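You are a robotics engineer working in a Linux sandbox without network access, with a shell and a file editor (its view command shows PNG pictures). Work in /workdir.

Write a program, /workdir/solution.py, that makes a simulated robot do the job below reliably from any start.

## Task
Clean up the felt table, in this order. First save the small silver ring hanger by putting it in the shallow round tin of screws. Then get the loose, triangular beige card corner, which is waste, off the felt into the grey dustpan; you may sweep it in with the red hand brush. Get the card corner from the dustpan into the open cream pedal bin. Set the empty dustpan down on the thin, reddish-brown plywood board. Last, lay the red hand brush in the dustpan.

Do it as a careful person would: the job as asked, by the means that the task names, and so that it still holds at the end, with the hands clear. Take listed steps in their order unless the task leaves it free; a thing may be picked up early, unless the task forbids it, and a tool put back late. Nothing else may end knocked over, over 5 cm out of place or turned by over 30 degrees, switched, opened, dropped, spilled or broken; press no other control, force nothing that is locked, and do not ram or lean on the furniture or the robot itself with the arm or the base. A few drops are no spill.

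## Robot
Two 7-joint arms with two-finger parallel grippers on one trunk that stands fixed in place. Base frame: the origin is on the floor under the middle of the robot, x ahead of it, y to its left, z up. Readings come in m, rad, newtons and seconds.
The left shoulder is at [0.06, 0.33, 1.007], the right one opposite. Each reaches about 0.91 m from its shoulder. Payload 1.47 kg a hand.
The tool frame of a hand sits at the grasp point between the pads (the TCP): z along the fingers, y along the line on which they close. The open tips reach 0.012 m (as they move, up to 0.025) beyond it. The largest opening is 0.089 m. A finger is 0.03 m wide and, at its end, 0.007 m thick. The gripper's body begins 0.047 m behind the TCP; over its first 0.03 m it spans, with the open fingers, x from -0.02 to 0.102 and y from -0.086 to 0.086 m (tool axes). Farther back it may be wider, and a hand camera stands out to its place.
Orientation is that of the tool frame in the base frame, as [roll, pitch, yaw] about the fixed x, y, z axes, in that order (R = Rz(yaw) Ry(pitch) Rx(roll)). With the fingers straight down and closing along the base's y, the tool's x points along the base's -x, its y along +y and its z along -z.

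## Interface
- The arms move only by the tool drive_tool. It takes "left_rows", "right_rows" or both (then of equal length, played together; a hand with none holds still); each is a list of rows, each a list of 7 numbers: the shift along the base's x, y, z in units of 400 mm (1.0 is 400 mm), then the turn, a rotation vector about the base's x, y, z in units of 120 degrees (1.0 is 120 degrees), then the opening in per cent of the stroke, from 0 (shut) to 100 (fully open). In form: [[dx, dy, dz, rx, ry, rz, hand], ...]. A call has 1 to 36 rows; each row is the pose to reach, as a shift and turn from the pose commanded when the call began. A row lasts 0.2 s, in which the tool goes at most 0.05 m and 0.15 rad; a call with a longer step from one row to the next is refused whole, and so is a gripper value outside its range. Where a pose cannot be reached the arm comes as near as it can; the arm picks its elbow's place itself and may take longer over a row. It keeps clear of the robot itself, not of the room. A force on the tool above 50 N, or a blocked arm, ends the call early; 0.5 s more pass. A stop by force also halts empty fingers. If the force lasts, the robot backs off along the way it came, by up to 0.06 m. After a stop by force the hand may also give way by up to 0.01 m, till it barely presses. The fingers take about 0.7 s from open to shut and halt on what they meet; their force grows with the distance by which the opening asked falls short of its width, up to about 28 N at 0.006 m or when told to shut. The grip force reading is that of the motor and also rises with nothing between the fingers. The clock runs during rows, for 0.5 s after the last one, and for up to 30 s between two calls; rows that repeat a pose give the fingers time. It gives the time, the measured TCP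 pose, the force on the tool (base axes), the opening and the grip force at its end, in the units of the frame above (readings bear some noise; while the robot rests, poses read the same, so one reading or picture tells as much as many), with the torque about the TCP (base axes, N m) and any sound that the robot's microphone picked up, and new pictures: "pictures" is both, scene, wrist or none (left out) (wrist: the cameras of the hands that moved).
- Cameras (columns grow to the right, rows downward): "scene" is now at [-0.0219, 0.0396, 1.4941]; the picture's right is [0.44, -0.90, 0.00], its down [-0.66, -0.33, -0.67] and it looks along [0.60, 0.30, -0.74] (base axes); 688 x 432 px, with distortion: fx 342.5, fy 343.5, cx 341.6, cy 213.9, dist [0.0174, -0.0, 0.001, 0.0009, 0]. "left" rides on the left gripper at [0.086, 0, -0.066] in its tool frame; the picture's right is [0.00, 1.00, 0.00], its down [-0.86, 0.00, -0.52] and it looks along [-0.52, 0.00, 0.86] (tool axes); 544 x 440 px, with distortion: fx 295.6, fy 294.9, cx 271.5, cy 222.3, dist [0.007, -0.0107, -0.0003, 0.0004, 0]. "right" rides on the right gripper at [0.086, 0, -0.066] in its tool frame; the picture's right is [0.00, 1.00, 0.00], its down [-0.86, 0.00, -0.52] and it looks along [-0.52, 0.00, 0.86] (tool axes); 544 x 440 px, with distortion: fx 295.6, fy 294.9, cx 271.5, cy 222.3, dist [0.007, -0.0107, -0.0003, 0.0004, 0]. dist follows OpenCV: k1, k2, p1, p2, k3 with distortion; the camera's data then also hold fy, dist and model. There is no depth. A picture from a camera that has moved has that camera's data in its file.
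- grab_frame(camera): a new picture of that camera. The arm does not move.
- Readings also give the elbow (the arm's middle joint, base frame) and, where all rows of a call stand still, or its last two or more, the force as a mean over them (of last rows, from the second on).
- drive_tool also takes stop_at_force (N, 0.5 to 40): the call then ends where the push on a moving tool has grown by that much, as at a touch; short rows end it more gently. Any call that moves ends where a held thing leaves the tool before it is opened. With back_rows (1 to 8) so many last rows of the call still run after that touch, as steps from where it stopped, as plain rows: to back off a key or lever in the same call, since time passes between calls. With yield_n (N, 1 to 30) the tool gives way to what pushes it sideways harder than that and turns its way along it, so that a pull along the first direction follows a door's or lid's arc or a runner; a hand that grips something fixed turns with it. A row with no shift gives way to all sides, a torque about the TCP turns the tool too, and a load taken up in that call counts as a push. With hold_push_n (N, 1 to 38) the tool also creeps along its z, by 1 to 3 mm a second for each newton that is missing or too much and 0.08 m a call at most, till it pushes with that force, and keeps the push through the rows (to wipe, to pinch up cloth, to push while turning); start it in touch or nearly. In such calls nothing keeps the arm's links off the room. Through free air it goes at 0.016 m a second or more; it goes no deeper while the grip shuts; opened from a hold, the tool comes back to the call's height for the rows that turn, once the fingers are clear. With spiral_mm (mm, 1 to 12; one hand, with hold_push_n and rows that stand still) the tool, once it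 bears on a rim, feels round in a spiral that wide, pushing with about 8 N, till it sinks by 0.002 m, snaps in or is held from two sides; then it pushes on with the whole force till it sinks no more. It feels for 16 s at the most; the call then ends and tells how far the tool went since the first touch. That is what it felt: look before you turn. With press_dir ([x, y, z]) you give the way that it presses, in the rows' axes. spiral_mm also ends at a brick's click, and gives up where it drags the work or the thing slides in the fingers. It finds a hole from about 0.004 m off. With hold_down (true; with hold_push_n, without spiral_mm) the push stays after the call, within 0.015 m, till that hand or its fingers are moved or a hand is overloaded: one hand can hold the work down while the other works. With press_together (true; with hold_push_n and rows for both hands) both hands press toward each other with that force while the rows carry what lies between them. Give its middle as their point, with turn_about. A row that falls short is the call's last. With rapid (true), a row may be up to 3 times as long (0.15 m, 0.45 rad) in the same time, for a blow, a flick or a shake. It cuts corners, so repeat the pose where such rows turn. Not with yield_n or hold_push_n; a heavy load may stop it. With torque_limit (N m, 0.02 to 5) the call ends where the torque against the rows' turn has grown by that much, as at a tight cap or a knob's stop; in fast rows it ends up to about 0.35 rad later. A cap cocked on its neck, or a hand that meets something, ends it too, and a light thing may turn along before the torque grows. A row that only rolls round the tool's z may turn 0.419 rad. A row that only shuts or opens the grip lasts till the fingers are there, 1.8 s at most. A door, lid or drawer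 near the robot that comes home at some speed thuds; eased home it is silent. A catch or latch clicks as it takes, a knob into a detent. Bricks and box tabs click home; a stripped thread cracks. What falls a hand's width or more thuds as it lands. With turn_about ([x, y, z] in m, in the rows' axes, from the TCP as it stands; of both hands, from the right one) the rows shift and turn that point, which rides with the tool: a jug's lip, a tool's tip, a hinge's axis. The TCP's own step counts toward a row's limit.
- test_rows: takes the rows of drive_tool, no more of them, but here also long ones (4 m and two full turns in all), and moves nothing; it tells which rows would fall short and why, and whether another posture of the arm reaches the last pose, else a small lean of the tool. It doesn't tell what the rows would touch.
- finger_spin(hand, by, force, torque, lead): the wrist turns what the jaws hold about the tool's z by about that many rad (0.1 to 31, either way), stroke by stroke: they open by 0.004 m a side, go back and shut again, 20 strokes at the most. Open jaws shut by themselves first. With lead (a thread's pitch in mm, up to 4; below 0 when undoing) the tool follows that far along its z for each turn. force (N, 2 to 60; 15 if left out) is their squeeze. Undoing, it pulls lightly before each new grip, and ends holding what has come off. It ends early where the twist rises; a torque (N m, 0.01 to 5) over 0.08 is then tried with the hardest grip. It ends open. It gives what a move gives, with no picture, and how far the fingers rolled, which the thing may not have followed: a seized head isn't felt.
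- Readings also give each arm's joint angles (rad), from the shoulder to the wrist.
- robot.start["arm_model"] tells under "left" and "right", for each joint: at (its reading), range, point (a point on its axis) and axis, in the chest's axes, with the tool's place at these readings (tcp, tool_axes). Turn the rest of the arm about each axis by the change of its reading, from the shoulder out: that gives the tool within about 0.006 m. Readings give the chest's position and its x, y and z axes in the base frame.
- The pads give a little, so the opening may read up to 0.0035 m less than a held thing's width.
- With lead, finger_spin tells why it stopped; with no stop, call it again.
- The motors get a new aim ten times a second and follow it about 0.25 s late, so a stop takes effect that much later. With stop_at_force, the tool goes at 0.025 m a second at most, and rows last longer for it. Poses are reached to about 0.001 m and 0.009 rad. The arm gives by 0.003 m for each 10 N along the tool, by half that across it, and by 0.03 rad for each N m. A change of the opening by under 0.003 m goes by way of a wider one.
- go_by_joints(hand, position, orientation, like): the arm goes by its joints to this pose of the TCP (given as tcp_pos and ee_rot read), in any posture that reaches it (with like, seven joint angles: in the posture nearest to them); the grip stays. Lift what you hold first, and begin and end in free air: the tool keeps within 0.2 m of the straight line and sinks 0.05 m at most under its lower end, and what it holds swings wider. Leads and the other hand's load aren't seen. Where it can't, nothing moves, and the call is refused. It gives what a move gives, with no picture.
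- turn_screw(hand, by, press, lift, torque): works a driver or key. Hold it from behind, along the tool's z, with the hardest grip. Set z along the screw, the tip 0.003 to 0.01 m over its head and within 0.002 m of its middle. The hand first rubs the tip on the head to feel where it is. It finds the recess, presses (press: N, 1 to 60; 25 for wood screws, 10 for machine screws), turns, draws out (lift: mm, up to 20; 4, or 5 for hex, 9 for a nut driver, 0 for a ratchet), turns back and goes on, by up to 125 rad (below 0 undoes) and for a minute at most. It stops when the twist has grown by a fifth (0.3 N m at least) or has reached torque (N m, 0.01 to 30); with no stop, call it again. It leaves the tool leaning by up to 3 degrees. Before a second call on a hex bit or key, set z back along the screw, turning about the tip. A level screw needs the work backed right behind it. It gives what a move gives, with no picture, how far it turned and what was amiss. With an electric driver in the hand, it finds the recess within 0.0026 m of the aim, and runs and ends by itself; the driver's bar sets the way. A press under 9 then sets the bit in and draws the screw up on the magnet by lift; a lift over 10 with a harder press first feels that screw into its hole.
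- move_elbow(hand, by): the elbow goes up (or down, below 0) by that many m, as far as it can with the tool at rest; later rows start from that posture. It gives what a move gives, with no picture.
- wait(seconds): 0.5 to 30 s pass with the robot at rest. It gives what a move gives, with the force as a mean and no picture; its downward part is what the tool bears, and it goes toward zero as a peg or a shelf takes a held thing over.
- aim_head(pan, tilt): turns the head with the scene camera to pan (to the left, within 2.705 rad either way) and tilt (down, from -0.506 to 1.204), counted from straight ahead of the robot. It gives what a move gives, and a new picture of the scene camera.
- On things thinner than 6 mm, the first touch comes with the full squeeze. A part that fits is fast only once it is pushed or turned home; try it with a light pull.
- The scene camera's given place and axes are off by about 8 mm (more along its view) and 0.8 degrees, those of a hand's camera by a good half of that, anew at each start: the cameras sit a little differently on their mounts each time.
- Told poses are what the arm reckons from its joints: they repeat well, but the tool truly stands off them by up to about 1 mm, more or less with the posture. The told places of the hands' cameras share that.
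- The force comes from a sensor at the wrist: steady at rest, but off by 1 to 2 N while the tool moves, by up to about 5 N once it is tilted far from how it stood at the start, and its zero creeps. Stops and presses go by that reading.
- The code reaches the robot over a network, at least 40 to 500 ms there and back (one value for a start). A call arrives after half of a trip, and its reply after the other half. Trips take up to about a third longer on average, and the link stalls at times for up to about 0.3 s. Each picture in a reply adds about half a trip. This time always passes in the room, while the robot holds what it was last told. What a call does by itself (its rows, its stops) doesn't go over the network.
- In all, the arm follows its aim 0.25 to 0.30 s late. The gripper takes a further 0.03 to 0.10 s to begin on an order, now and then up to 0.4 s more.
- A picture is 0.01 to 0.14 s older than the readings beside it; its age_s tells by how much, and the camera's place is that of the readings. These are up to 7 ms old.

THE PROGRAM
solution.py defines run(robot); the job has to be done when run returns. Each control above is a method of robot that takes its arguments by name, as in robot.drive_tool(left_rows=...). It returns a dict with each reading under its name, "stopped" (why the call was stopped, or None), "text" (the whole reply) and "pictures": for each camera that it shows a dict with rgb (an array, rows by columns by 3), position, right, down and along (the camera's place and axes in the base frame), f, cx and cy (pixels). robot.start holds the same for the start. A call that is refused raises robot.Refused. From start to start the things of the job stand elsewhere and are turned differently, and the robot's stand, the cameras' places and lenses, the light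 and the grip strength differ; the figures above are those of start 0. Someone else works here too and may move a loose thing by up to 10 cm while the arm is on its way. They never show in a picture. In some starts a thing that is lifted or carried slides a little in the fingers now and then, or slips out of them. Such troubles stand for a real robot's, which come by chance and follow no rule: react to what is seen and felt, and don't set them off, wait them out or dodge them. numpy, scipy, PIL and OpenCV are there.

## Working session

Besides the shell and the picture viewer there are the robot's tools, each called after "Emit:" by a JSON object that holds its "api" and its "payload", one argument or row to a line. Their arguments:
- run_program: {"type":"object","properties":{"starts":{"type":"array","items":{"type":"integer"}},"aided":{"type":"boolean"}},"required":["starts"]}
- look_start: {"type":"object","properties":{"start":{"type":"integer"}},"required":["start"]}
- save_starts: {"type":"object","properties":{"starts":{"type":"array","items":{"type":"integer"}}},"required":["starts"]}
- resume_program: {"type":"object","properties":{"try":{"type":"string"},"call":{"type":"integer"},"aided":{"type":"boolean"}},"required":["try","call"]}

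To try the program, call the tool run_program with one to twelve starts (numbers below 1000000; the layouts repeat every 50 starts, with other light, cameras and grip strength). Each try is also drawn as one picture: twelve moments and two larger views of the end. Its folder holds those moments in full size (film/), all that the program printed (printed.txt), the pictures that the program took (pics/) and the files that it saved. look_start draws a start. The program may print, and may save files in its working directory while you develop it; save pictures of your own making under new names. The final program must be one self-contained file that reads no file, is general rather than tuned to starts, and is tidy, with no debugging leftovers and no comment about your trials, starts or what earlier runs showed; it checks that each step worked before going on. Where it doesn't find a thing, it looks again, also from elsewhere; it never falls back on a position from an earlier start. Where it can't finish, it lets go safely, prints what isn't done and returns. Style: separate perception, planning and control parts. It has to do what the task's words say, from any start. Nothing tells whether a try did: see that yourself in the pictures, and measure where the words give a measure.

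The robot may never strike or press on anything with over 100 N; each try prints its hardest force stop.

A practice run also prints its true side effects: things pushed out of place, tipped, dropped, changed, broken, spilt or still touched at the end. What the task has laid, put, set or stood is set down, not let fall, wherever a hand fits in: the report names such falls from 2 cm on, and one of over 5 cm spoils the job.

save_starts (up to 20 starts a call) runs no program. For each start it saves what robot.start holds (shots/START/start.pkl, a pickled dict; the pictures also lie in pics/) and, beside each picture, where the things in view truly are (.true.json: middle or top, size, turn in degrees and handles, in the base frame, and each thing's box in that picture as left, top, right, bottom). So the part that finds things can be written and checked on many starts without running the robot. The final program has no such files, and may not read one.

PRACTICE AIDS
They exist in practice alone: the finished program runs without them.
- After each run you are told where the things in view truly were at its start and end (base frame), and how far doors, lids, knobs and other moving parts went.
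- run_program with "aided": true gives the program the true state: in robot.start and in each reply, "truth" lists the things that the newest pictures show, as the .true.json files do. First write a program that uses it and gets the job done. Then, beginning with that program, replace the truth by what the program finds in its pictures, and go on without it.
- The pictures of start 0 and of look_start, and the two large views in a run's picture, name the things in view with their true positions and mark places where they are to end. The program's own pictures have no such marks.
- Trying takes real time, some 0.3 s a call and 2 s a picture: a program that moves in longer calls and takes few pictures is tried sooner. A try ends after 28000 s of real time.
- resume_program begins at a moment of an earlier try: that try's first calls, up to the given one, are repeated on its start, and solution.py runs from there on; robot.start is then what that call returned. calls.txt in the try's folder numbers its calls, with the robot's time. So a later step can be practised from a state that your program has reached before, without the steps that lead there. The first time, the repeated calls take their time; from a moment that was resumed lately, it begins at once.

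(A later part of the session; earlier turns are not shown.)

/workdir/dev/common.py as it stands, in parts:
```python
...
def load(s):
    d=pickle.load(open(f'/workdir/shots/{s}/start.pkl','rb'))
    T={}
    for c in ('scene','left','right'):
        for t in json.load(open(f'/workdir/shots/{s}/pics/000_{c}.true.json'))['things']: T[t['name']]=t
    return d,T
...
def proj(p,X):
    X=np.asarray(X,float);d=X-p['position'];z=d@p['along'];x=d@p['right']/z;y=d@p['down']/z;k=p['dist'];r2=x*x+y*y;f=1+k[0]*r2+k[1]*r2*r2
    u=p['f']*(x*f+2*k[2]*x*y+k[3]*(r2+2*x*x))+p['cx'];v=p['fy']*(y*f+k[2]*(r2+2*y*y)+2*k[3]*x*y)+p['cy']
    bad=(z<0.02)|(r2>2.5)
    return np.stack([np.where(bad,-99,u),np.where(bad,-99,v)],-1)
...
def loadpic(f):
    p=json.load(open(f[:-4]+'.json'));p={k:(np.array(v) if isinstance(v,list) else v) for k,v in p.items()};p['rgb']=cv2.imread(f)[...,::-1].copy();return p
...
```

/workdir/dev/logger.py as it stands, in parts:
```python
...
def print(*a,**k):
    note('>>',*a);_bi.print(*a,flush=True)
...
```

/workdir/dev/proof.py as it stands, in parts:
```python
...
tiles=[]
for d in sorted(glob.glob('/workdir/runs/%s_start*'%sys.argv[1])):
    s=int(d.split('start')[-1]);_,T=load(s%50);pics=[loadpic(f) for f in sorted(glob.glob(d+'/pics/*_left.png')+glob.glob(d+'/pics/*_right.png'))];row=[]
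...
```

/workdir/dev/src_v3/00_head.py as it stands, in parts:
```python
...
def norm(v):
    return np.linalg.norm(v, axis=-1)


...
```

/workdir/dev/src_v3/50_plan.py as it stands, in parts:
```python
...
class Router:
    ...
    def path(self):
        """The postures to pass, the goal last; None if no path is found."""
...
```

View /tmp/chk57.png

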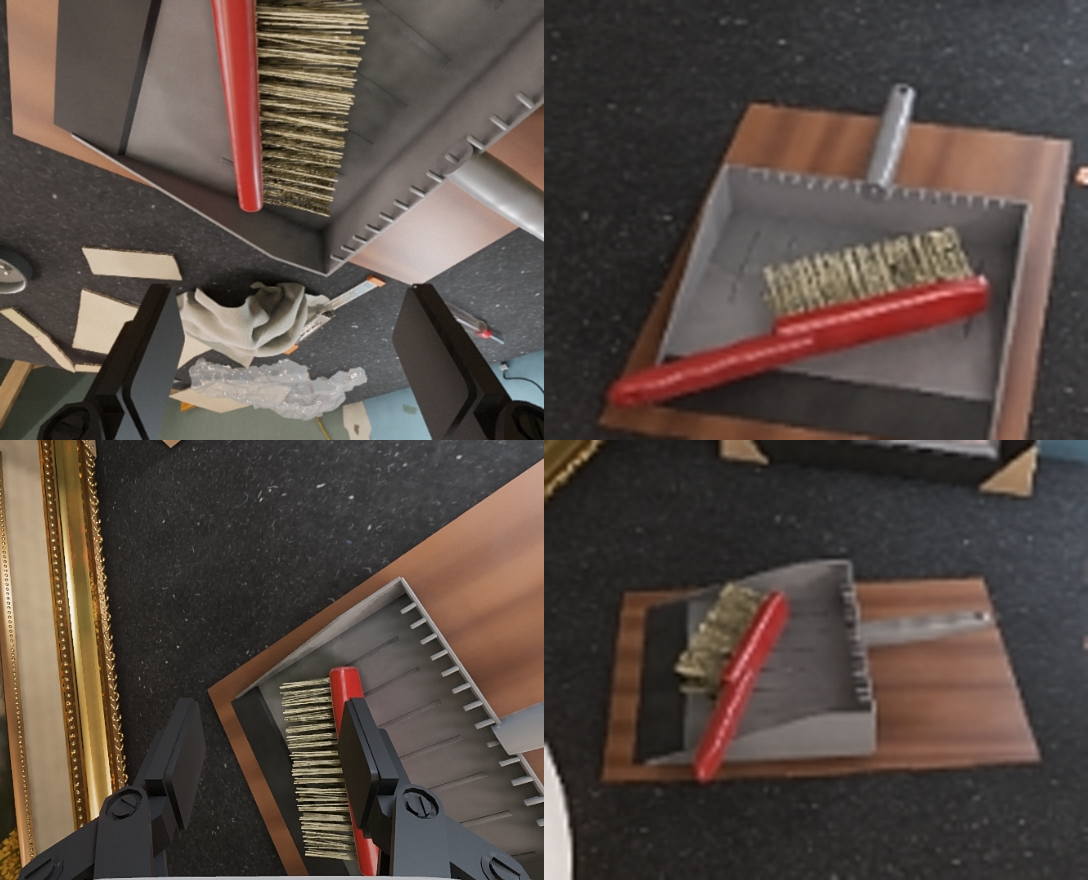

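```bash
cd /workdir; python3 - <<'E'
import sys,glob; sys.path.insert(0,'/workdir/dev')
from common import *
_,T=load(2)
c=np.array([*T['pedal bin']['centre'][:2],.83]);out=[]
for f in sorted(glob.glob('runs/057_start452/pics/*_left.png')+glob.glob('runs/057_start452/pics/*_right.png')):
    p=loadpic(f);v=p['position']-c;uv=proj(p,c);d=np.linalg.norm(v)
    if d<.8 and 30<uv[0]<514 and 20<uv[1]<400 and np.linalg.norm(v[:2])<.45*v[2]:
        print(f,uv,d)
        r=int(.17*p['f']/d);im=cv2.getRectSubPix(p['rgb'],(2*r,2*r),tuple(map(float,uv)));im=cv2.resize(im,(450,450),interpolation=cv2.INTER_CUBIC)
        out.append((255*(im/255)**.5).astype(np.uint8)[...,::-1])
cv2.imwrite('/tmp/bin452.png',np.hstack(out))
E
tail -42 runs/057_start457/calls.txt | cut -c1-150
```

```text
runs/057_start452/pics/089_left.png [254.11883984 108.48708374] 0.4860790985014683
runs/057_start452/pics/092_left.png [253.95968658 117.08482254] 0.4124976242355828
runs/057_start452/pics/096_left.png [253.66523962 107.29231194] 0.48645189895816016
runs/057_start452/pics/106_left.png [269.50439349 187.56420485] 0.5298352291042943
runs/057_start452/pics/110_left.png [297.63578142  86.1459604 ] 0.4867825900748711
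117 245.6 s drive_tool
118 247.2 s go_by_joints
119 248.8 s go_by_joints
120 250.3 s go_by_joints
121 251.7 s go_by_joints
122 253.2 s go_by_joints
123 253.5 s grab_frame
124 257.8 s drive_tool
125 258.1 s grab_frame
126 261.6 s drive_tool
127 264.1 s drive_tool
128 266.1 s drive_tool
129 268.4 s go_by_joints
130 268.8 s grab_frame
131 272.4 s drive_tool
132 273.9 s go_by_joints
133 274.2 s grab_frame
134 281.9 s drive_tool
135 282.2 s grab_frame
136 285.3 s drive_tool
137 288.3 s drive_tool
138 291.2 s drive_tool
139 292.7 s go_by_joints
140 294.8 s go_by_joints
141 295.1 s grab_frame
142 296.6 s aim_head
143 301.7 s drive_tool
144 302.1 s grab_frame
145 303.6 s aim_head
146 306.9 s drive_tool
147 308.8 s drive_tool
148 310.9 s drive_tool
149 311.2 s grab_frame
150 313.7 s go_by_joints
151 315.2 s go_by_joints
152 316.9 s go_by_joints
153 318.5 s go_by_joints
154 320.0 s go_by_joints
155 321.6 s go_by_joints
156 323.2 s go_by_joints
157 324.8 s go_by_joints
158 326.1 s aim_head
```

View /tmp/bin452.png

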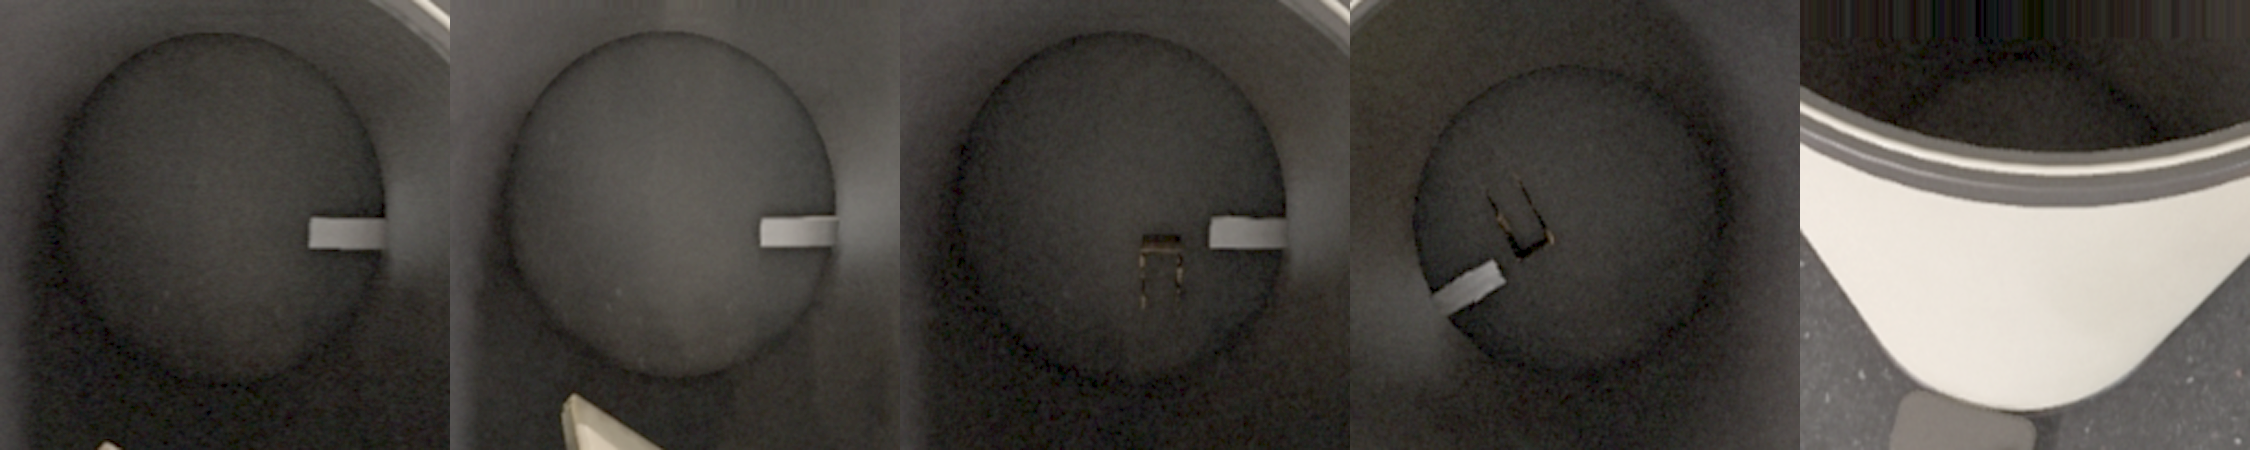

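Emit:
{"api": "run_program", "payload": {
  "starts": [463,464,465,466,467,468,469,470,471,472,473,474]
}}

```text
start 463: the program ran to its end; ended at 243 s after 132 calls; force stops 0; side effects: none; picture: runs/058_start463/film.png
truly, at the start (base frame, m): picture hanger middle [0.489, 0.28, 0.807], turned 0.0 degrees; screw tin middle [0.555, -0.143, 0.807], turned -58.0 degrees; card corner middle [0.305, -0.044, 0.813], turned -38.0 degrees; dustpan middle [0.37, 0.187, 0.832], turned -90.0 degrees; pedal bin middle [0.34, 0.51, 0.972], turned 0.0 degrees; plywood backing board middle [0.756, 0.259, 0.802], turned 15.0 degrees; hand brush middle [0.627, 0.49, 0.839], turned -6.0 degrees; pedal bin lid middle [0.34, 0.658, 1.274], turned to 94.0 degrees (shut 0.0, open 94.0)
truly, at the end (base frame, m): picture hanger middle [0.562, -0.144, 0.813], turned -54.0 degrees; screw tin middle [0.555, -0.143, 0.807], turned -58.0 degrees; dustpan middle [0.753, 0.258, 0.836], turned -165.0 degrees; pedal bin middle [0.34, 0.51, 0.972], turned 0.0 degrees; plywood backing board middle [0.756, 0.259, 0.802], turned 15.0 degrees; hand brush middle [0.74, 0.236, 0.846], turned 150.0 degrees; pedal bin lid middle [0.34, 0.658, 1.274], turned to 94.0 degrees (shut 0.0, open 94.0); pedal middle [0.34, 0.36, 0.839], turned to -0.0 degrees (shut 0.0, open 6.0)
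truly, parts that move: pedal bin lid turns from 0 (shut) to 94 (open) degrees: 94 at the start, 94 to 94 on the way, 94 at the end; pedal turns from 0 (shut) to 6 (open) degrees: -0 at the start, -0 to -0 on the way, -0 at the end; stapler handle turns from 0 (shut) to 8 (open) degrees: -0 at the start, -0 to -0 on the way, -0 at the end; stapler base turns from 170 (shut) to 0 (open) degrees: 0.1 at the start, 0.1 to 0.1 on the way, 0.1 at the end
The table is cleaned up.

start 464: the program ran to its end; ended at 253 s after 128 calls; force stops 0; side effects: none; picture: runs/058_start464/film.png
truly, at the start (base frame, m): picture hanger middle [0.489, 0.48, 0.807], turned 0.0 degrees; screw tin middle [0.442, 0.097, 0.807], turned -27.0 degrees; card corner middle [0.401, -0.086, 0.813], turned -57.0 degrees; dustpan middle [0.37, 0.388, 0.832], turned -90.0 degrees; pedal bin middle [0.335, 0.726, 0.972], turned -172.0 degrees; plywood backing board middle [0.773, 0.507, 0.802], turned -106.0 degrees; hand brush middle [0.82, 0.846, 0.839], turned -155.0 degrees; pedal bin lid middle [0.356, 0.58, 1.274], turned to 94.0 degrees (shut 0.0, open 94.0)
truly, at the end (base frame, m): picture hanger middle [0.444, 0.096, 0.811], turned -86.0 degrees; screw tin middle [0.442, 0.097, 0.807], turned -27.0 degrees; dustpan middle [0.771, 0.502, 0.836], turned 75.0 degrees; pedal bin middle [0.335, 0.726, 0.972], turned -172.0 degrees; plywood backing board middle [0.773, 0.507, 0.802], turned -106.0 degrees; hand brush middle [0.83, 0.523, 0.846], turned 165.0 degrees; pedal bin lid middle [0.356, 0.58, 1.274], turned to 94.0 degrees (shut 0.0, open 94.0)
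truly, parts that move: pedal bin lid turns from 0 (shut) to 94 (open) degrees: 94 at the start, 94 to 94 on the way, 94 at the end; stapler handle turns from 0 (shut) to 8 (open) degrees: -0 at the start, -0 to -0 on the way, -0 at the end; stapler base turns from 170 (shut) to 0 (open) degrees: 0.2 at the start, 0.2 to 0.2 on the way, 0.2 at the end; pedal turns from 0 (shut) to 6 (open) degrees: -0 at the start, -0 to -0 on the way, -0 at the end
The table is cleaned up.

start 465: the program ran to its end; ended at 373 s after 211 calls; force stops 0; side effects: none; picture: runs/058_start465/film.png
truly, at the start (base frame, m): picture hanger middle [0.69, 0.18, 0.807], turned 0.0 degrees; screw tin middle [0.713, -0.233, 0.807], turned -109.0 degrees; card corner middle [0.591, -0.409, 0.813], turned -73.0 degrees; dustpan middle [0.57, 0.088, 0.832], turned -90.0 degrees; pedal bin middle [0.513, 0.468, 0.972], turned 167.0 degrees; plywood backing board middle [0.9, 0.15, 0.802], turned -90.0 degrees; hand brush middle [0.809, 0.483, 0.839], turned -139.0 degrees; pedal bin lid middle [0.481, 0.323, 1.274], turned to 94.0 degrees (shut 0.0, open 94.0)
truly, at the end (base frame, m): screw tin middle [0.713, -0.233, 0.807], turned -109.0 degrees; dustpan middle [0.884, 0.164, 0.836], turned -91.0 degrees; pedal bin middle [0.513, 0.468, 0.972], turned 167.0 degrees; plywood backing board middle [0.9, 0.15, 0.802], turned -90.0 degrees; hand brush middle [0.931, 0.117, 0.847], turned 162.0 degrees; pedal bin lid middle [0.481, 0.323, 1.274], turned to 94.0 degrees (shut 0.0, open 94.0)
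truly, parts that move: pedal bin lid turns from 0 (shut) to 94 (open) degrees: 94 at the start, 94 to 94 on the way, 94 at the end; stapler base turns from 170 (shut) to 0 (open) degrees: 0.2 at the start, 0.2 to 0.2 on the way, 0.2 at the end; pedal turns from 0 (shut) to 6 (open) degrees: -0 at the start, -0 to -0 on the way, -0 at the end; stapler handle turns from 0 (shut) to 8 (open) degrees: -0 at the start, -0 to -0 on the way, -0 at the end
Trying again: the way down is not free.
Trying again: the dustpan cannot be brought to its place like this.
The table is cleaned up.

start 466: the program ran to its end; ended at 258 s after 149 calls; force stops 0; side effects: none; picture: runs/058_start466/film.png
truly, at the start (base frame, m): picture hanger middle [0.489, 0.28, 0.807], turned 0.0 degrees; screw tin middle [0.509, -0.139, 0.807], turned -85.0 degrees; card corner middle [0.406, -0.14, 0.813], turned 14.0 degrees; dustpan middle [0.37, 0.188, 0.832], turned -90.0 degrees; pedal bin middle [0.398, 0.565, 0.972], turned 78.0 degrees; plywood backing board middle [0.7, 0.25, 0.802], turned -90.0 degrees; hand brush middle [0.818, 0.587, 0.839], turned -57.0 degrees; pedal bin lid middle [0.253, 0.595, 1.274], turned to 94.0 degrees (shut 0.0, open 94.0)
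truly, at the end (base frame, m): picture hanger middle [0.515, -0.138, 0.813], turned -23.0 degrees; screw tin middle [0.509, -0.139, 0.807], turned -85.0 degrees; dustpan middle [0.696, 0.25, 0.836], turned 91.0 degrees; pedal bin middle [0.398, 0.565, 0.972], turned 78.0 degrees; plywood backing board middle [0.7, 0.25, 0.802], turned -90.0 degrees; hand brush middle [0.729, 0.285, 0.846], turned 151.0 degrees; pedal bin lid middle [0.253, 0.595, 1.274], turned to 94.0 degrees (shut 0.0, open 94.0)
truly, parts that move: pedal bin lid turns from 0 (shut) to 94 (open) degrees: 94 at the start, 94 to 94 on the way, 94 at the end; pedal turns from 0 (shut) to 6 (open) degrees: -0 at the start, -0 to -0 on the way, -0 at the end; stapler base turns from 170 (shut) to 0 (open) degrees: 0.2 at the start, 0.2 to 0.2 on the way, 0.2 at the end; stapler handle turns from 0 (shut) to 8 (open) degrees: -0 at the start, -0 to -0 on the way, -0 at the end
The table is cleaned up.

start 467: the program ran to its end; ended at 266 s after 132 calls; force stops 0; side effects: none; picture: runs/058_start467/film.png
truly, at the start (base frame, m): picture hanger middle [0.489, 0.33, 0.807], turned 0.0 degrees; screw tin middle [0.445, -0.064, 0.807], turned 167.0 degrees; card corner middle [0.281, -0.125, 0.813], turned 3.0 degrees; dustpan middle [0.37, 0.238, 0.832], turned -90.0 degrees; pedal bin middle [0.367, 0.601, 0.972], turned 165.0 degrees; plywood backing board middle [0.743, 0.344, 0.802], turned 7.0 degrees; hand brush middle [0.932, 0.649, 0.839], turned 157.0 degrees; pedal bin lid middle [0.328, 0.458, 1.274], turned to 94.0 degrees (shut 0.0, open 94.0)
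truly, at the end (base frame, m): picture hanger middle [0.45, -0.063, 0.813], turned -61.0 degrees; screw tin middle [0.445, -0.064, 0.807], turned 167.0 degrees; dustpan middle [0.742, 0.342, 0.836], turned -173.0 degrees; pedal bin middle [0.367, 0.601, 0.972], turned 165.0 degrees; plywood backing board middle [0.743, 0.344, 0.802], turned 7.0 degrees; hand brush middle [0.725, 0.328, 0.846], turned 139.0 degrees; pedal bin lid middle [0.328, 0.458, 1.274], turned to 94.0 degrees (shut 0.0, open 94.0)
truly, parts that move: pedal bin lid turns from 0 (shut) to 94 (open) degrees: 94 at the start, 94 to 94 on the way, 94 at the end; stapler base turns from 170 (shut) to 0 (open) degrees: 0.2 at the start, 0.2 to 0.2 on the way, 0.2 at the end; stapler handle turns from 0 (shut) to 8 (open) degrees: -0 at the start, -0 to -0 on the way, -0 at the end; pedal turns from 0 (shut) to 6 (open) degrees: -0 at the start, -0 to -0 on the way, -0 at the end
The table is cleaned up.

start 468: the program ran to its end; ended at 304 s after 130 calls; force stops 0; side effects: none; picture: runs/058_start468/film.png
truly, at the start (base frame, m): picture hanger middle [0.489, 0.48, 0.807], turned 0.0 degrees; screw tin middle [0.537, 0.093, 0.807], turned -169.0 degrees; card corner middle [0.228, 0.114, 0.813], turned -175.0 degrees; dustpan middle [0.37, 0.388, 0.832], turned -90.0 degrees; pedal bin middle [0.324, 0.745, 0.972], turned 82.0 degrees; plywood backing board middle [0.7, 0.45, 0.802], turned -90.0 degrees; hand brush middle [0.872, 0.75, 0.839], turned -153.0 degrees
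truly, at the end (base frame, m): picture hanger middle [0.54, 0.099, 0.813], turned -52.0 degrees; screw tin middle [0.537, 0.093, 0.807], turned -169.0 degrees; dustpan middle [0.7, 0.45, 0.836], turned 90.0 degrees; pedal bin middle [0.324, 0.745, 0.972], turned 82.0 degrees; plywood backing board middle [0.7, 0.45, 0.802], turned -90.0 degrees; hand brush middle [0.732, 0.486, 0.846], turned 150.0 degrees
truly, parts that move: stapler handle turns from 0 (shut) to 8 (open) degrees: -0 at the start, -0 to -0 on the way, -0 at the end; stapler base turns from 170 (shut) to 0 (open) degrees: 0.2 at the start, 0.2 to 0.2 on the way, 0.2 at the end; pedal turns from 0 (shut) to 6 (open) degrees: -0 at the start, -0 to -0 on the way, -0 at the end; pedal bin lid turns from 0 (shut) to 94 (open) degrees: 94 at the start, 94 to 94 on the way, 94 at the end
The table is cleaned up.

start 469: the program ran to its end; ended at 247 s after 126 calls; force stops 0; side effects: none; picture: runs/058_start469/film.png
truly, at the start (base frame, m): picture hanger middle [0.539, 0.33, 0.807], turned 0.0 degrees; screw tin middle [0.499, -0.002, 0.807], turned 90.0 degrees; card corner middle [0.294, -0.045, 0.813], turned -149.0 degrees; dustpan middle [0.42, 0.238, 0.832], turned -90.0 degrees; pedal bin middle [0.323, 0.633, 0.972], turned 87.0 degrees; plywood backing board middle [0.75, 0.3, 0.802], turned -90.0 degrees; hand brush middle [0.682, 0.527, 0.839], turned 179.0 degrees; pedal bin lid middle [0.175, 0.641, 1.274], turned to 94.0 degrees (shut 0.0, open 94.0)
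truly, at the end (base frame, m): picture hanger middle [0.503, -0.001, 0.813], turned -30.0 degrees; screw tin middle [0.499, -0.002, 0.807], turned 90.0 degrees; dustpan middle [0.75, 0.301, 0.836], turned 89.0 degrees; pedal bin middle [0.323, 0.633, 0.972], turned 87.0 degrees; plywood backing board middle [0.75, 0.3, 0.802], turned -90.0 degrees; hand brush middle [0.768, 0.319, 0.846], turned 133.0 degrees
truly, parts that move: pedal bin lid turns from 0 (shut) to 94 (open) degrees: 94 at the start, 94 to 94 on the way, 94 at the end; pedal turns from 0 (shut) to 6 (open) degrees: -0 at the start, -0 to -0 on the way, -0 at the end; stapler base turns from 170 (shut) to 0 (open) degrees: 0.2 at the start, 0.2 to 0.2 on the way, 0.2 at the end; stapler handle turns from 0 (shut) to 8 (open) degrees: -0 at the start, -0 to -0 on the way, -0 at the end
The table is cleaned up.

start 470: the program ran to its end; ended at 241 s after 128 calls; force stops 0; side effects: none; picture: runs/058_start470/film.png
truly, at the start (base frame, m): picture hanger middle [0.489, 0.28, 0.807], turned 0.0 degrees; screw tin middle [0.541, -0.061, 0.807], turned 125.0 degrees; card corner middle [0.369, -0.226, 0.813], turned -81.0 degrees; dustpan middle [0.37, 0.188, 0.832], turned -90.0 degrees; pedal bin middle [0.283, 0.567, 0.972], turned 87.0 degrees; plywood backing board middle [0.7, 0.25, 0.802], turned -90.0 degrees; hand brush middle [0.673, 0.553, 0.839], turned -167.0 degrees; pedal bin lid middle [0.135, 0.576, 1.274], turned to 94.0 degrees (shut 0.0, open 94.0)
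truly, at the end (base frame, m): picture hanger middle [0.542, -0.059, 0.811], turned -23.0 degrees; screw tin middle [0.541, -0.061, 0.807], turned 125.0 degrees; dustpan middle [0.696, 0.249, 0.836], turned 91.0 degrees; pedal bin middle [0.283, 0.567, 0.972], turned 87.0 degrees; plywood backing board middle [0.7, 0.25, 0.802], turned -90.0 degrees; hand brush middle [0.68, 0.268, 0.846], turned 46.0 degrees; pedal bin lid middle [0.135, 0.576, 1.274], turned to 94.0 degrees (shut 0.0, open 94.0); pedal middle [0.433, 0.558, 0.839], turned to -0.0 degrees (shut 0.0, open 6.0)
truly, parts that move: pedal bin lid turns from 0 (shut) to 94 (open) degrees: 94 at the start, 94 to 94 on the way, 94 at the end; pedal turns from 0 (shut) to 6 (open) degrees: -0 at the start, -0 to -0 on the way, -0 at the end; stapler base turns from 170 (shut) to 0 (open) degrees: 0.2 at the start, 0.2 to 0.2 on the way, 0.2 at the end; stapler handle turns from 0 (shut) to 8 (open) degrees: -0 at the start, -0 to -0 on the way, -0 at the end
The table is cleaned up.

start 471: the program ran to its end; ended at 278 s after 156 calls; force stops 0; side effects: none; picture: runs/058_start471/film.png
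truly, at the start (base frame, m): picture hanger middle [0.489, 0.23, 0.807], turned 0.0 degrees; screw tin middle [0.479, -0.107, 0.807], turned -10.0 degrees; card corner middle [0.24, -0.15, 0.813], turned -143.0 degrees; dustpan middle [0.37, 0.138, 0.832], turned -90.0 degrees; pedal bin middle [0.383, 0.499, 0.972], turned -5.0 degrees; plywood backing board middle [0.7, 0.2, 0.802], turned -90.0 degrees; hand brush middle [0.752, 0.488, 0.839], turned 25.0 degrees
truly, at the end (base frame, m): picture hanger middle [0.478, -0.102, 0.812], turned 15.0 degrees; screw tin middle [0.479, -0.107, 0.807], turned -10.0 degrees; dustpan middle [0.697, 0.204, 0.836], turned 90.0 degrees; pedal bin middle [0.383, 0.499, 0.972], turned -5.0 degrees; plywood backing board middle [0.7, 0.2, 0.802], turned -90.0 degrees; hand brush middle [0.683, 0.222, 0.846], turned 46.0 degrees; pedal bin lid middle [0.395, 0.646, 1.274], turned to 94.0 degrees (shut 0.0, open 94.0)
truly, parts that move: pedal turns from 0 (shut) to 6 (open) degrees: -0 at the start, -0 to -0 on the way, -0 at the end; stapler base turns from 170 (shut) to 0 (open) degrees: 0.2 at the start, 0.2 to 0.2 on the way, 0.2 at the end; stapler handle turns from 0 (shut) to 8 (open) degrees: -0 at the start, -0 to -0 on the way, -0 at the end; pedal bin lid turns from 0 (shut) to 94 (open) degrees: 94 at the start, 94 to 94 on the way, 94 at the end
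Trying again: the way down is not free.
Trying again: the way down is not free.
The table is cleaned up.

start 472: the program ran to its end; ended at 250 s after 130 calls; force stops 0; side effects: none; picture: runs/058_start472/film.png
truly, at the start (base frame, m): picture hanger middle [0.489, 0.28, 0.807], turned 0.0 degrees; screw tin middle [0.502, -0.105, 0.807], turned 14.0 degrees; card corner middle [0.42, -0.3, 0.813], turned -59.0 degrees; dustpan middle [0.37, 0.188, 0.832], turned -90.0 degrees; pedal bin middle [0.357, 0.573, 0.972], turned 89.0 degrees; plywood backing board middle [0.76, 0.237, 0.802], turned -173.0 degrees; hand brush middle [0.787, 0.556, 0.839], turned 43.0 degrees; pedal bin lid middle [0.209, 0.577, 1.274], turned to 94.0 degrees (shut 0.0, open 94.0)
truly, at the end (base frame, m): picture hanger middle [0.504, -0.101, 0.811], turned -33.0 degrees; screw tin middle [0.502, -0.105, 0.807], turned 14.0 degrees; dustpan middle [0.756, 0.238, 0.836], turned -171.0 degrees; pedal bin middle [0.357, 0.573, 0.972], turned 89.0 degrees; plywood backing board middle [0.76, 0.237, 0.802], turned -173.0 degrees; hand brush middle [0.717, 0.278, 0.846], turned -96.0 degrees; pedal bin lid middle [0.209, 0.577, 1.274], turned to 94.0 degrees (shut 0.0, open 94.0)
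truly, parts that move: pedal bin lid turns from 0 (shut) to 94 (open) degrees: 94 at the start, 94 to 94 on the way, 94 at the end; pedal turns from 0 (shut) to 6 (open) degrees: -0 at the start, -0 to -0 on the way, -0 at the end; stapler base turns from 170 (shut) to 0 (open) degrees: 0.2 at the start, 0.2 to 0.2 on the way, 0.2 at the end; stapler handle turns from 0 (shut) to 8 (open) degrees: -0 at the start, -0 to -0 on the way, -0 at the end
The table is cleaned up.

start 473: the program ran to its end; ended at 308 s after 145 calls; force stops 0; side effects: none; picture: runs/058_start473/film.png
truly, at the start (base frame, m): picture hanger middle [0.489, 0.38, 0.807], turned 0.0 degrees; screw tin middle [0.467, 0.044, 0.807], turned -111.0 degrees; card corner middle [0.337, -0.116, 0.813], turned -98.0 degrees; dustpan middle [0.37, 0.288, 0.832], turned -90.0 degrees; pedal bin middle [0.283, 0.662, 0.972], turned -168.0 degrees; plywood backing board middle [0.7, 0.35, 0.802], turned -90.0 degrees; hand brush middle [0.801, 0.689, 0.839], turned -69.0 degrees; pedal bin lid middle [0.313, 0.517, 1.274], turned to 94.0 degrees (shut 0.0, open 94.0)
truly, at the end (base frame, m): picture hanger middle [0.474, 0.042, 0.813], turned -60.0 degrees; screw tin middle [0.467, 0.044, 0.807], turned -111.0 degrees; dustpan middle [0.697, 0.344, 0.836], turned 90.0 degrees; pedal bin middle [0.283, 0.662, 0.972], turned -168.0 degrees; plywood backing board middle [0.7, 0.35, 0.802], turned -90.0 degrees; hand brush middle [0.723, 0.376, 0.846], turned 149.0 degrees; pedal bin lid middle [0.313, 0.517, 1.274], turned to 94.0 degrees (shut 0.0, open 94.0)
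truly, parts that move: pedal bin lid turns from 0 (shut) to 94 (open) degrees: 94 at the start, 94 to 94 on the way, 94 at the end; stapler base turns from 170 (shut) to 0 (open) degrees: 0.2 at the start, 0.2 to 0.2 on the way, 0.2 at the end; pedal turns from 0 (shut) to 6 (open) degrees: -0 at the start, -0 to -0 on the way, -0 at the end; stapler handle turns from 0 (shut) to 8 (open) degrees: -0 at the start, -0 to -0 on the way, -0 at the end
The table is cleaned up.

start 474: the program ran to its end; ended at 257 s after 136 calls; force stops 0; side effects: none; picture: runs/058_start474/film.png
truly, at the start (base frame, m): picture hanger middle [0.539, 0.33, 0.807], turned 0.0 degrees; screw tin middle [0.545, -0.106, 0.807], turned -69.0 degrees; card corner middle [0.402, -0.234, 0.813], turned 179.0 degrees; dustpan middle [0.42, 0.238, 0.832], turned -90.0 degrees; pedal bin middle [0.321, 0.604, 0.972], turned 91.0 degrees; plywood backing board middle [0.75, 0.3, 0.802], turned -90.0 degrees; hand brush middle [0.668, 0.6, 0.839], turned -151.0 degrees; pedal bin lid middle [0.173, 0.602, 1.274], turned to 94.0 degrees (shut 0.0, open 94.0)
truly, at the end (base frame, m): picture hanger middle [0.55, -0.102, 0.812], turned -49.0 degrees; screw tin middle [0.545, -0.106, 0.807], turned -69.0 degrees; dustpan middle [0.743, 0.303, 0.836], turned 91.0 degrees; pedal bin middle [0.321, 0.604, 0.972], turned 91.0 degrees; plywood backing board middle [0.75, 0.3, 0.802], turned -90.0 degrees; hand brush middle [0.76, 0.321, 0.846], turned 136.0 degrees; pedal bin lid middle [0.173, 0.602, 1.274], turned to 94.0 degrees (shut 0.0, open 94.0)
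truly, parts that move: pedal bin lid turns from 0 (shut) to 94 (open) degrees: 94 at the start, 94 to 94 on the way, 94 at the end; pedal turns from 0 (shut) to 6 (open) degrees: -0 at the start, -0 to -0 on the way, -0 at the end; stapler handle turns from 0 (shut) to 8 (open) degrees: -0 at the start, -0 to -0 on the way, -0 at the end; stapler base turns from 170 (shut) to 0 (open) degrees: 0.2 at the start, 0.2 to 0.2 on the way, 0.2 at the end
The table is cleaned up.
```

```bash
cd /workdir/dev; python3 proof.py 058
```

```text
(no output)
```

View /tmp/proof.png

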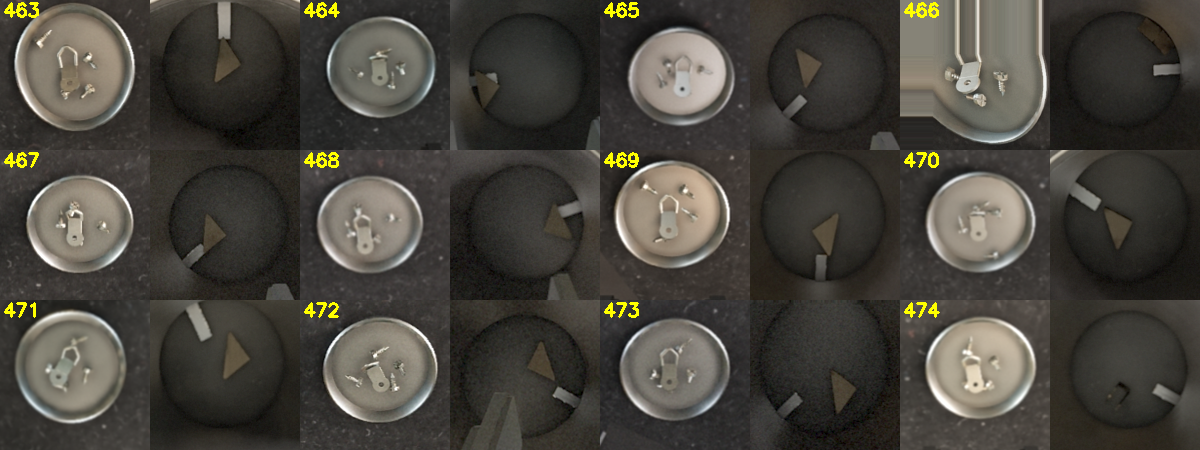

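View /workdir/runs/058_start465/film.png

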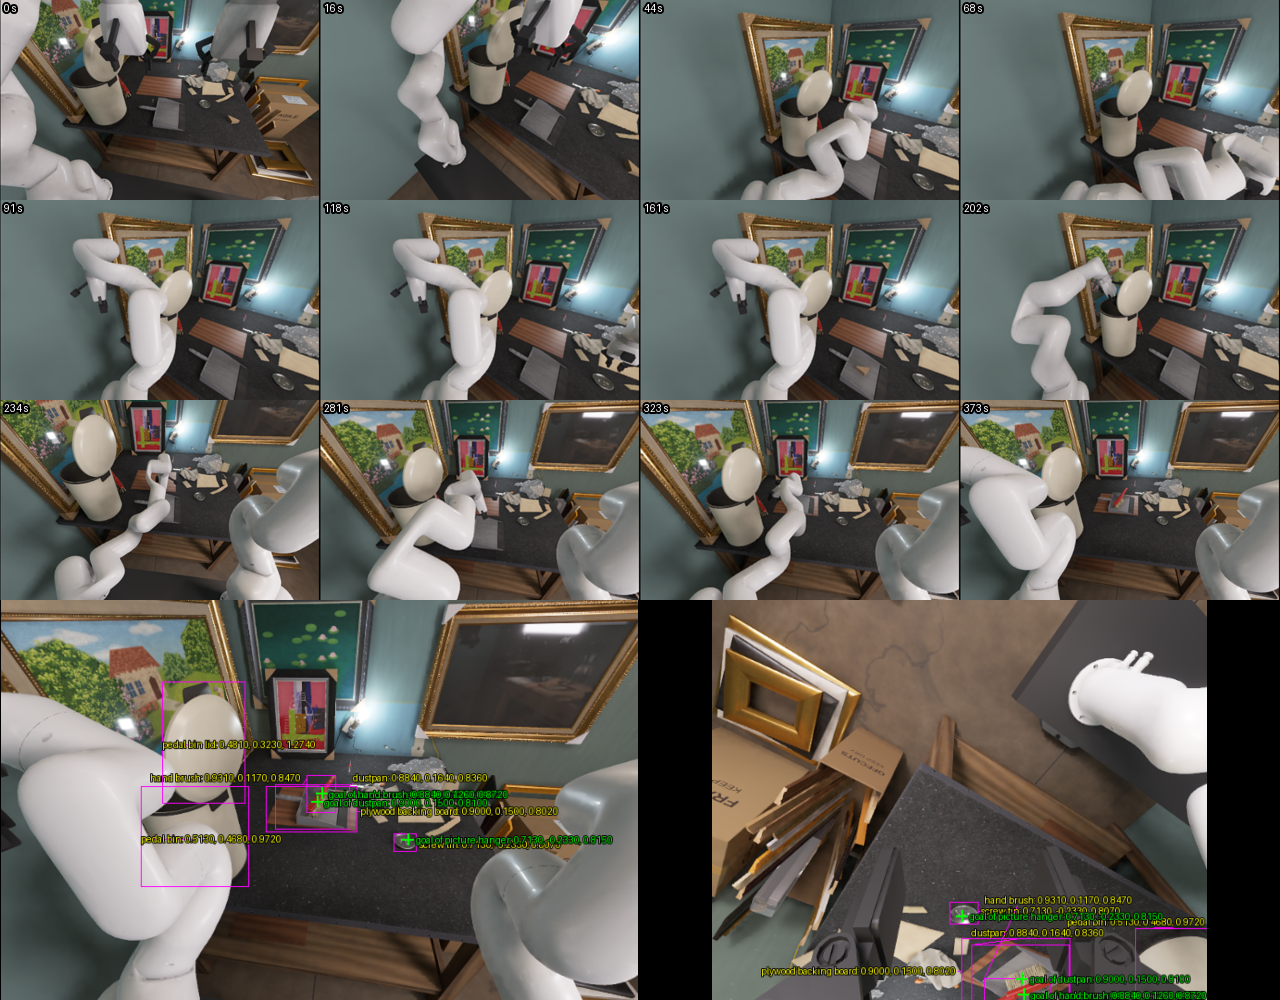

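```bash
cd /workdir/dev; cat > ends.py <<'E'
"ends.py RUN: the board in each try's last head picture"
import sys,glob; sys.path.insert(0,'/workdir/dev')
from common import *
tiles=[]
for d in sorted(glob.glob('/workdir/runs/%s_start*'%sys.argv[1])):
    s=int(d.split('start')[-1]);_,T=load(s%50);p=loadpic(sorted(glob.glob(d+'/pics/*_scene.png'))[-1])
    c=np.array([*T['plywood backing board']['centre'][:2],.82]);uv=proj(p,c);r=int(.25*p['f']/np.linalg.norm(p['position']-c))
    im=cv2.resize(cv2.getRectSubPix(p['rgb'],(2*r,2*r),tuple(map(float,uv))),(300,300),interpolation=cv2.INTER_CUBIC)
    tiles.append(cv2.putText(im[...,::-1].copy(),str(s),(3,16),0,.6,(0,255,255),2))
while len(tiles)%4: tiles.append(tiles[0]*0)
cv2.imwrite('/tmp/ends.png',np.vstack([np.hstack(tiles[i:i+4]) for i in range(0,len(tiles),4)]))
E
python3 ends.py 058
```

```text
(no output)
```

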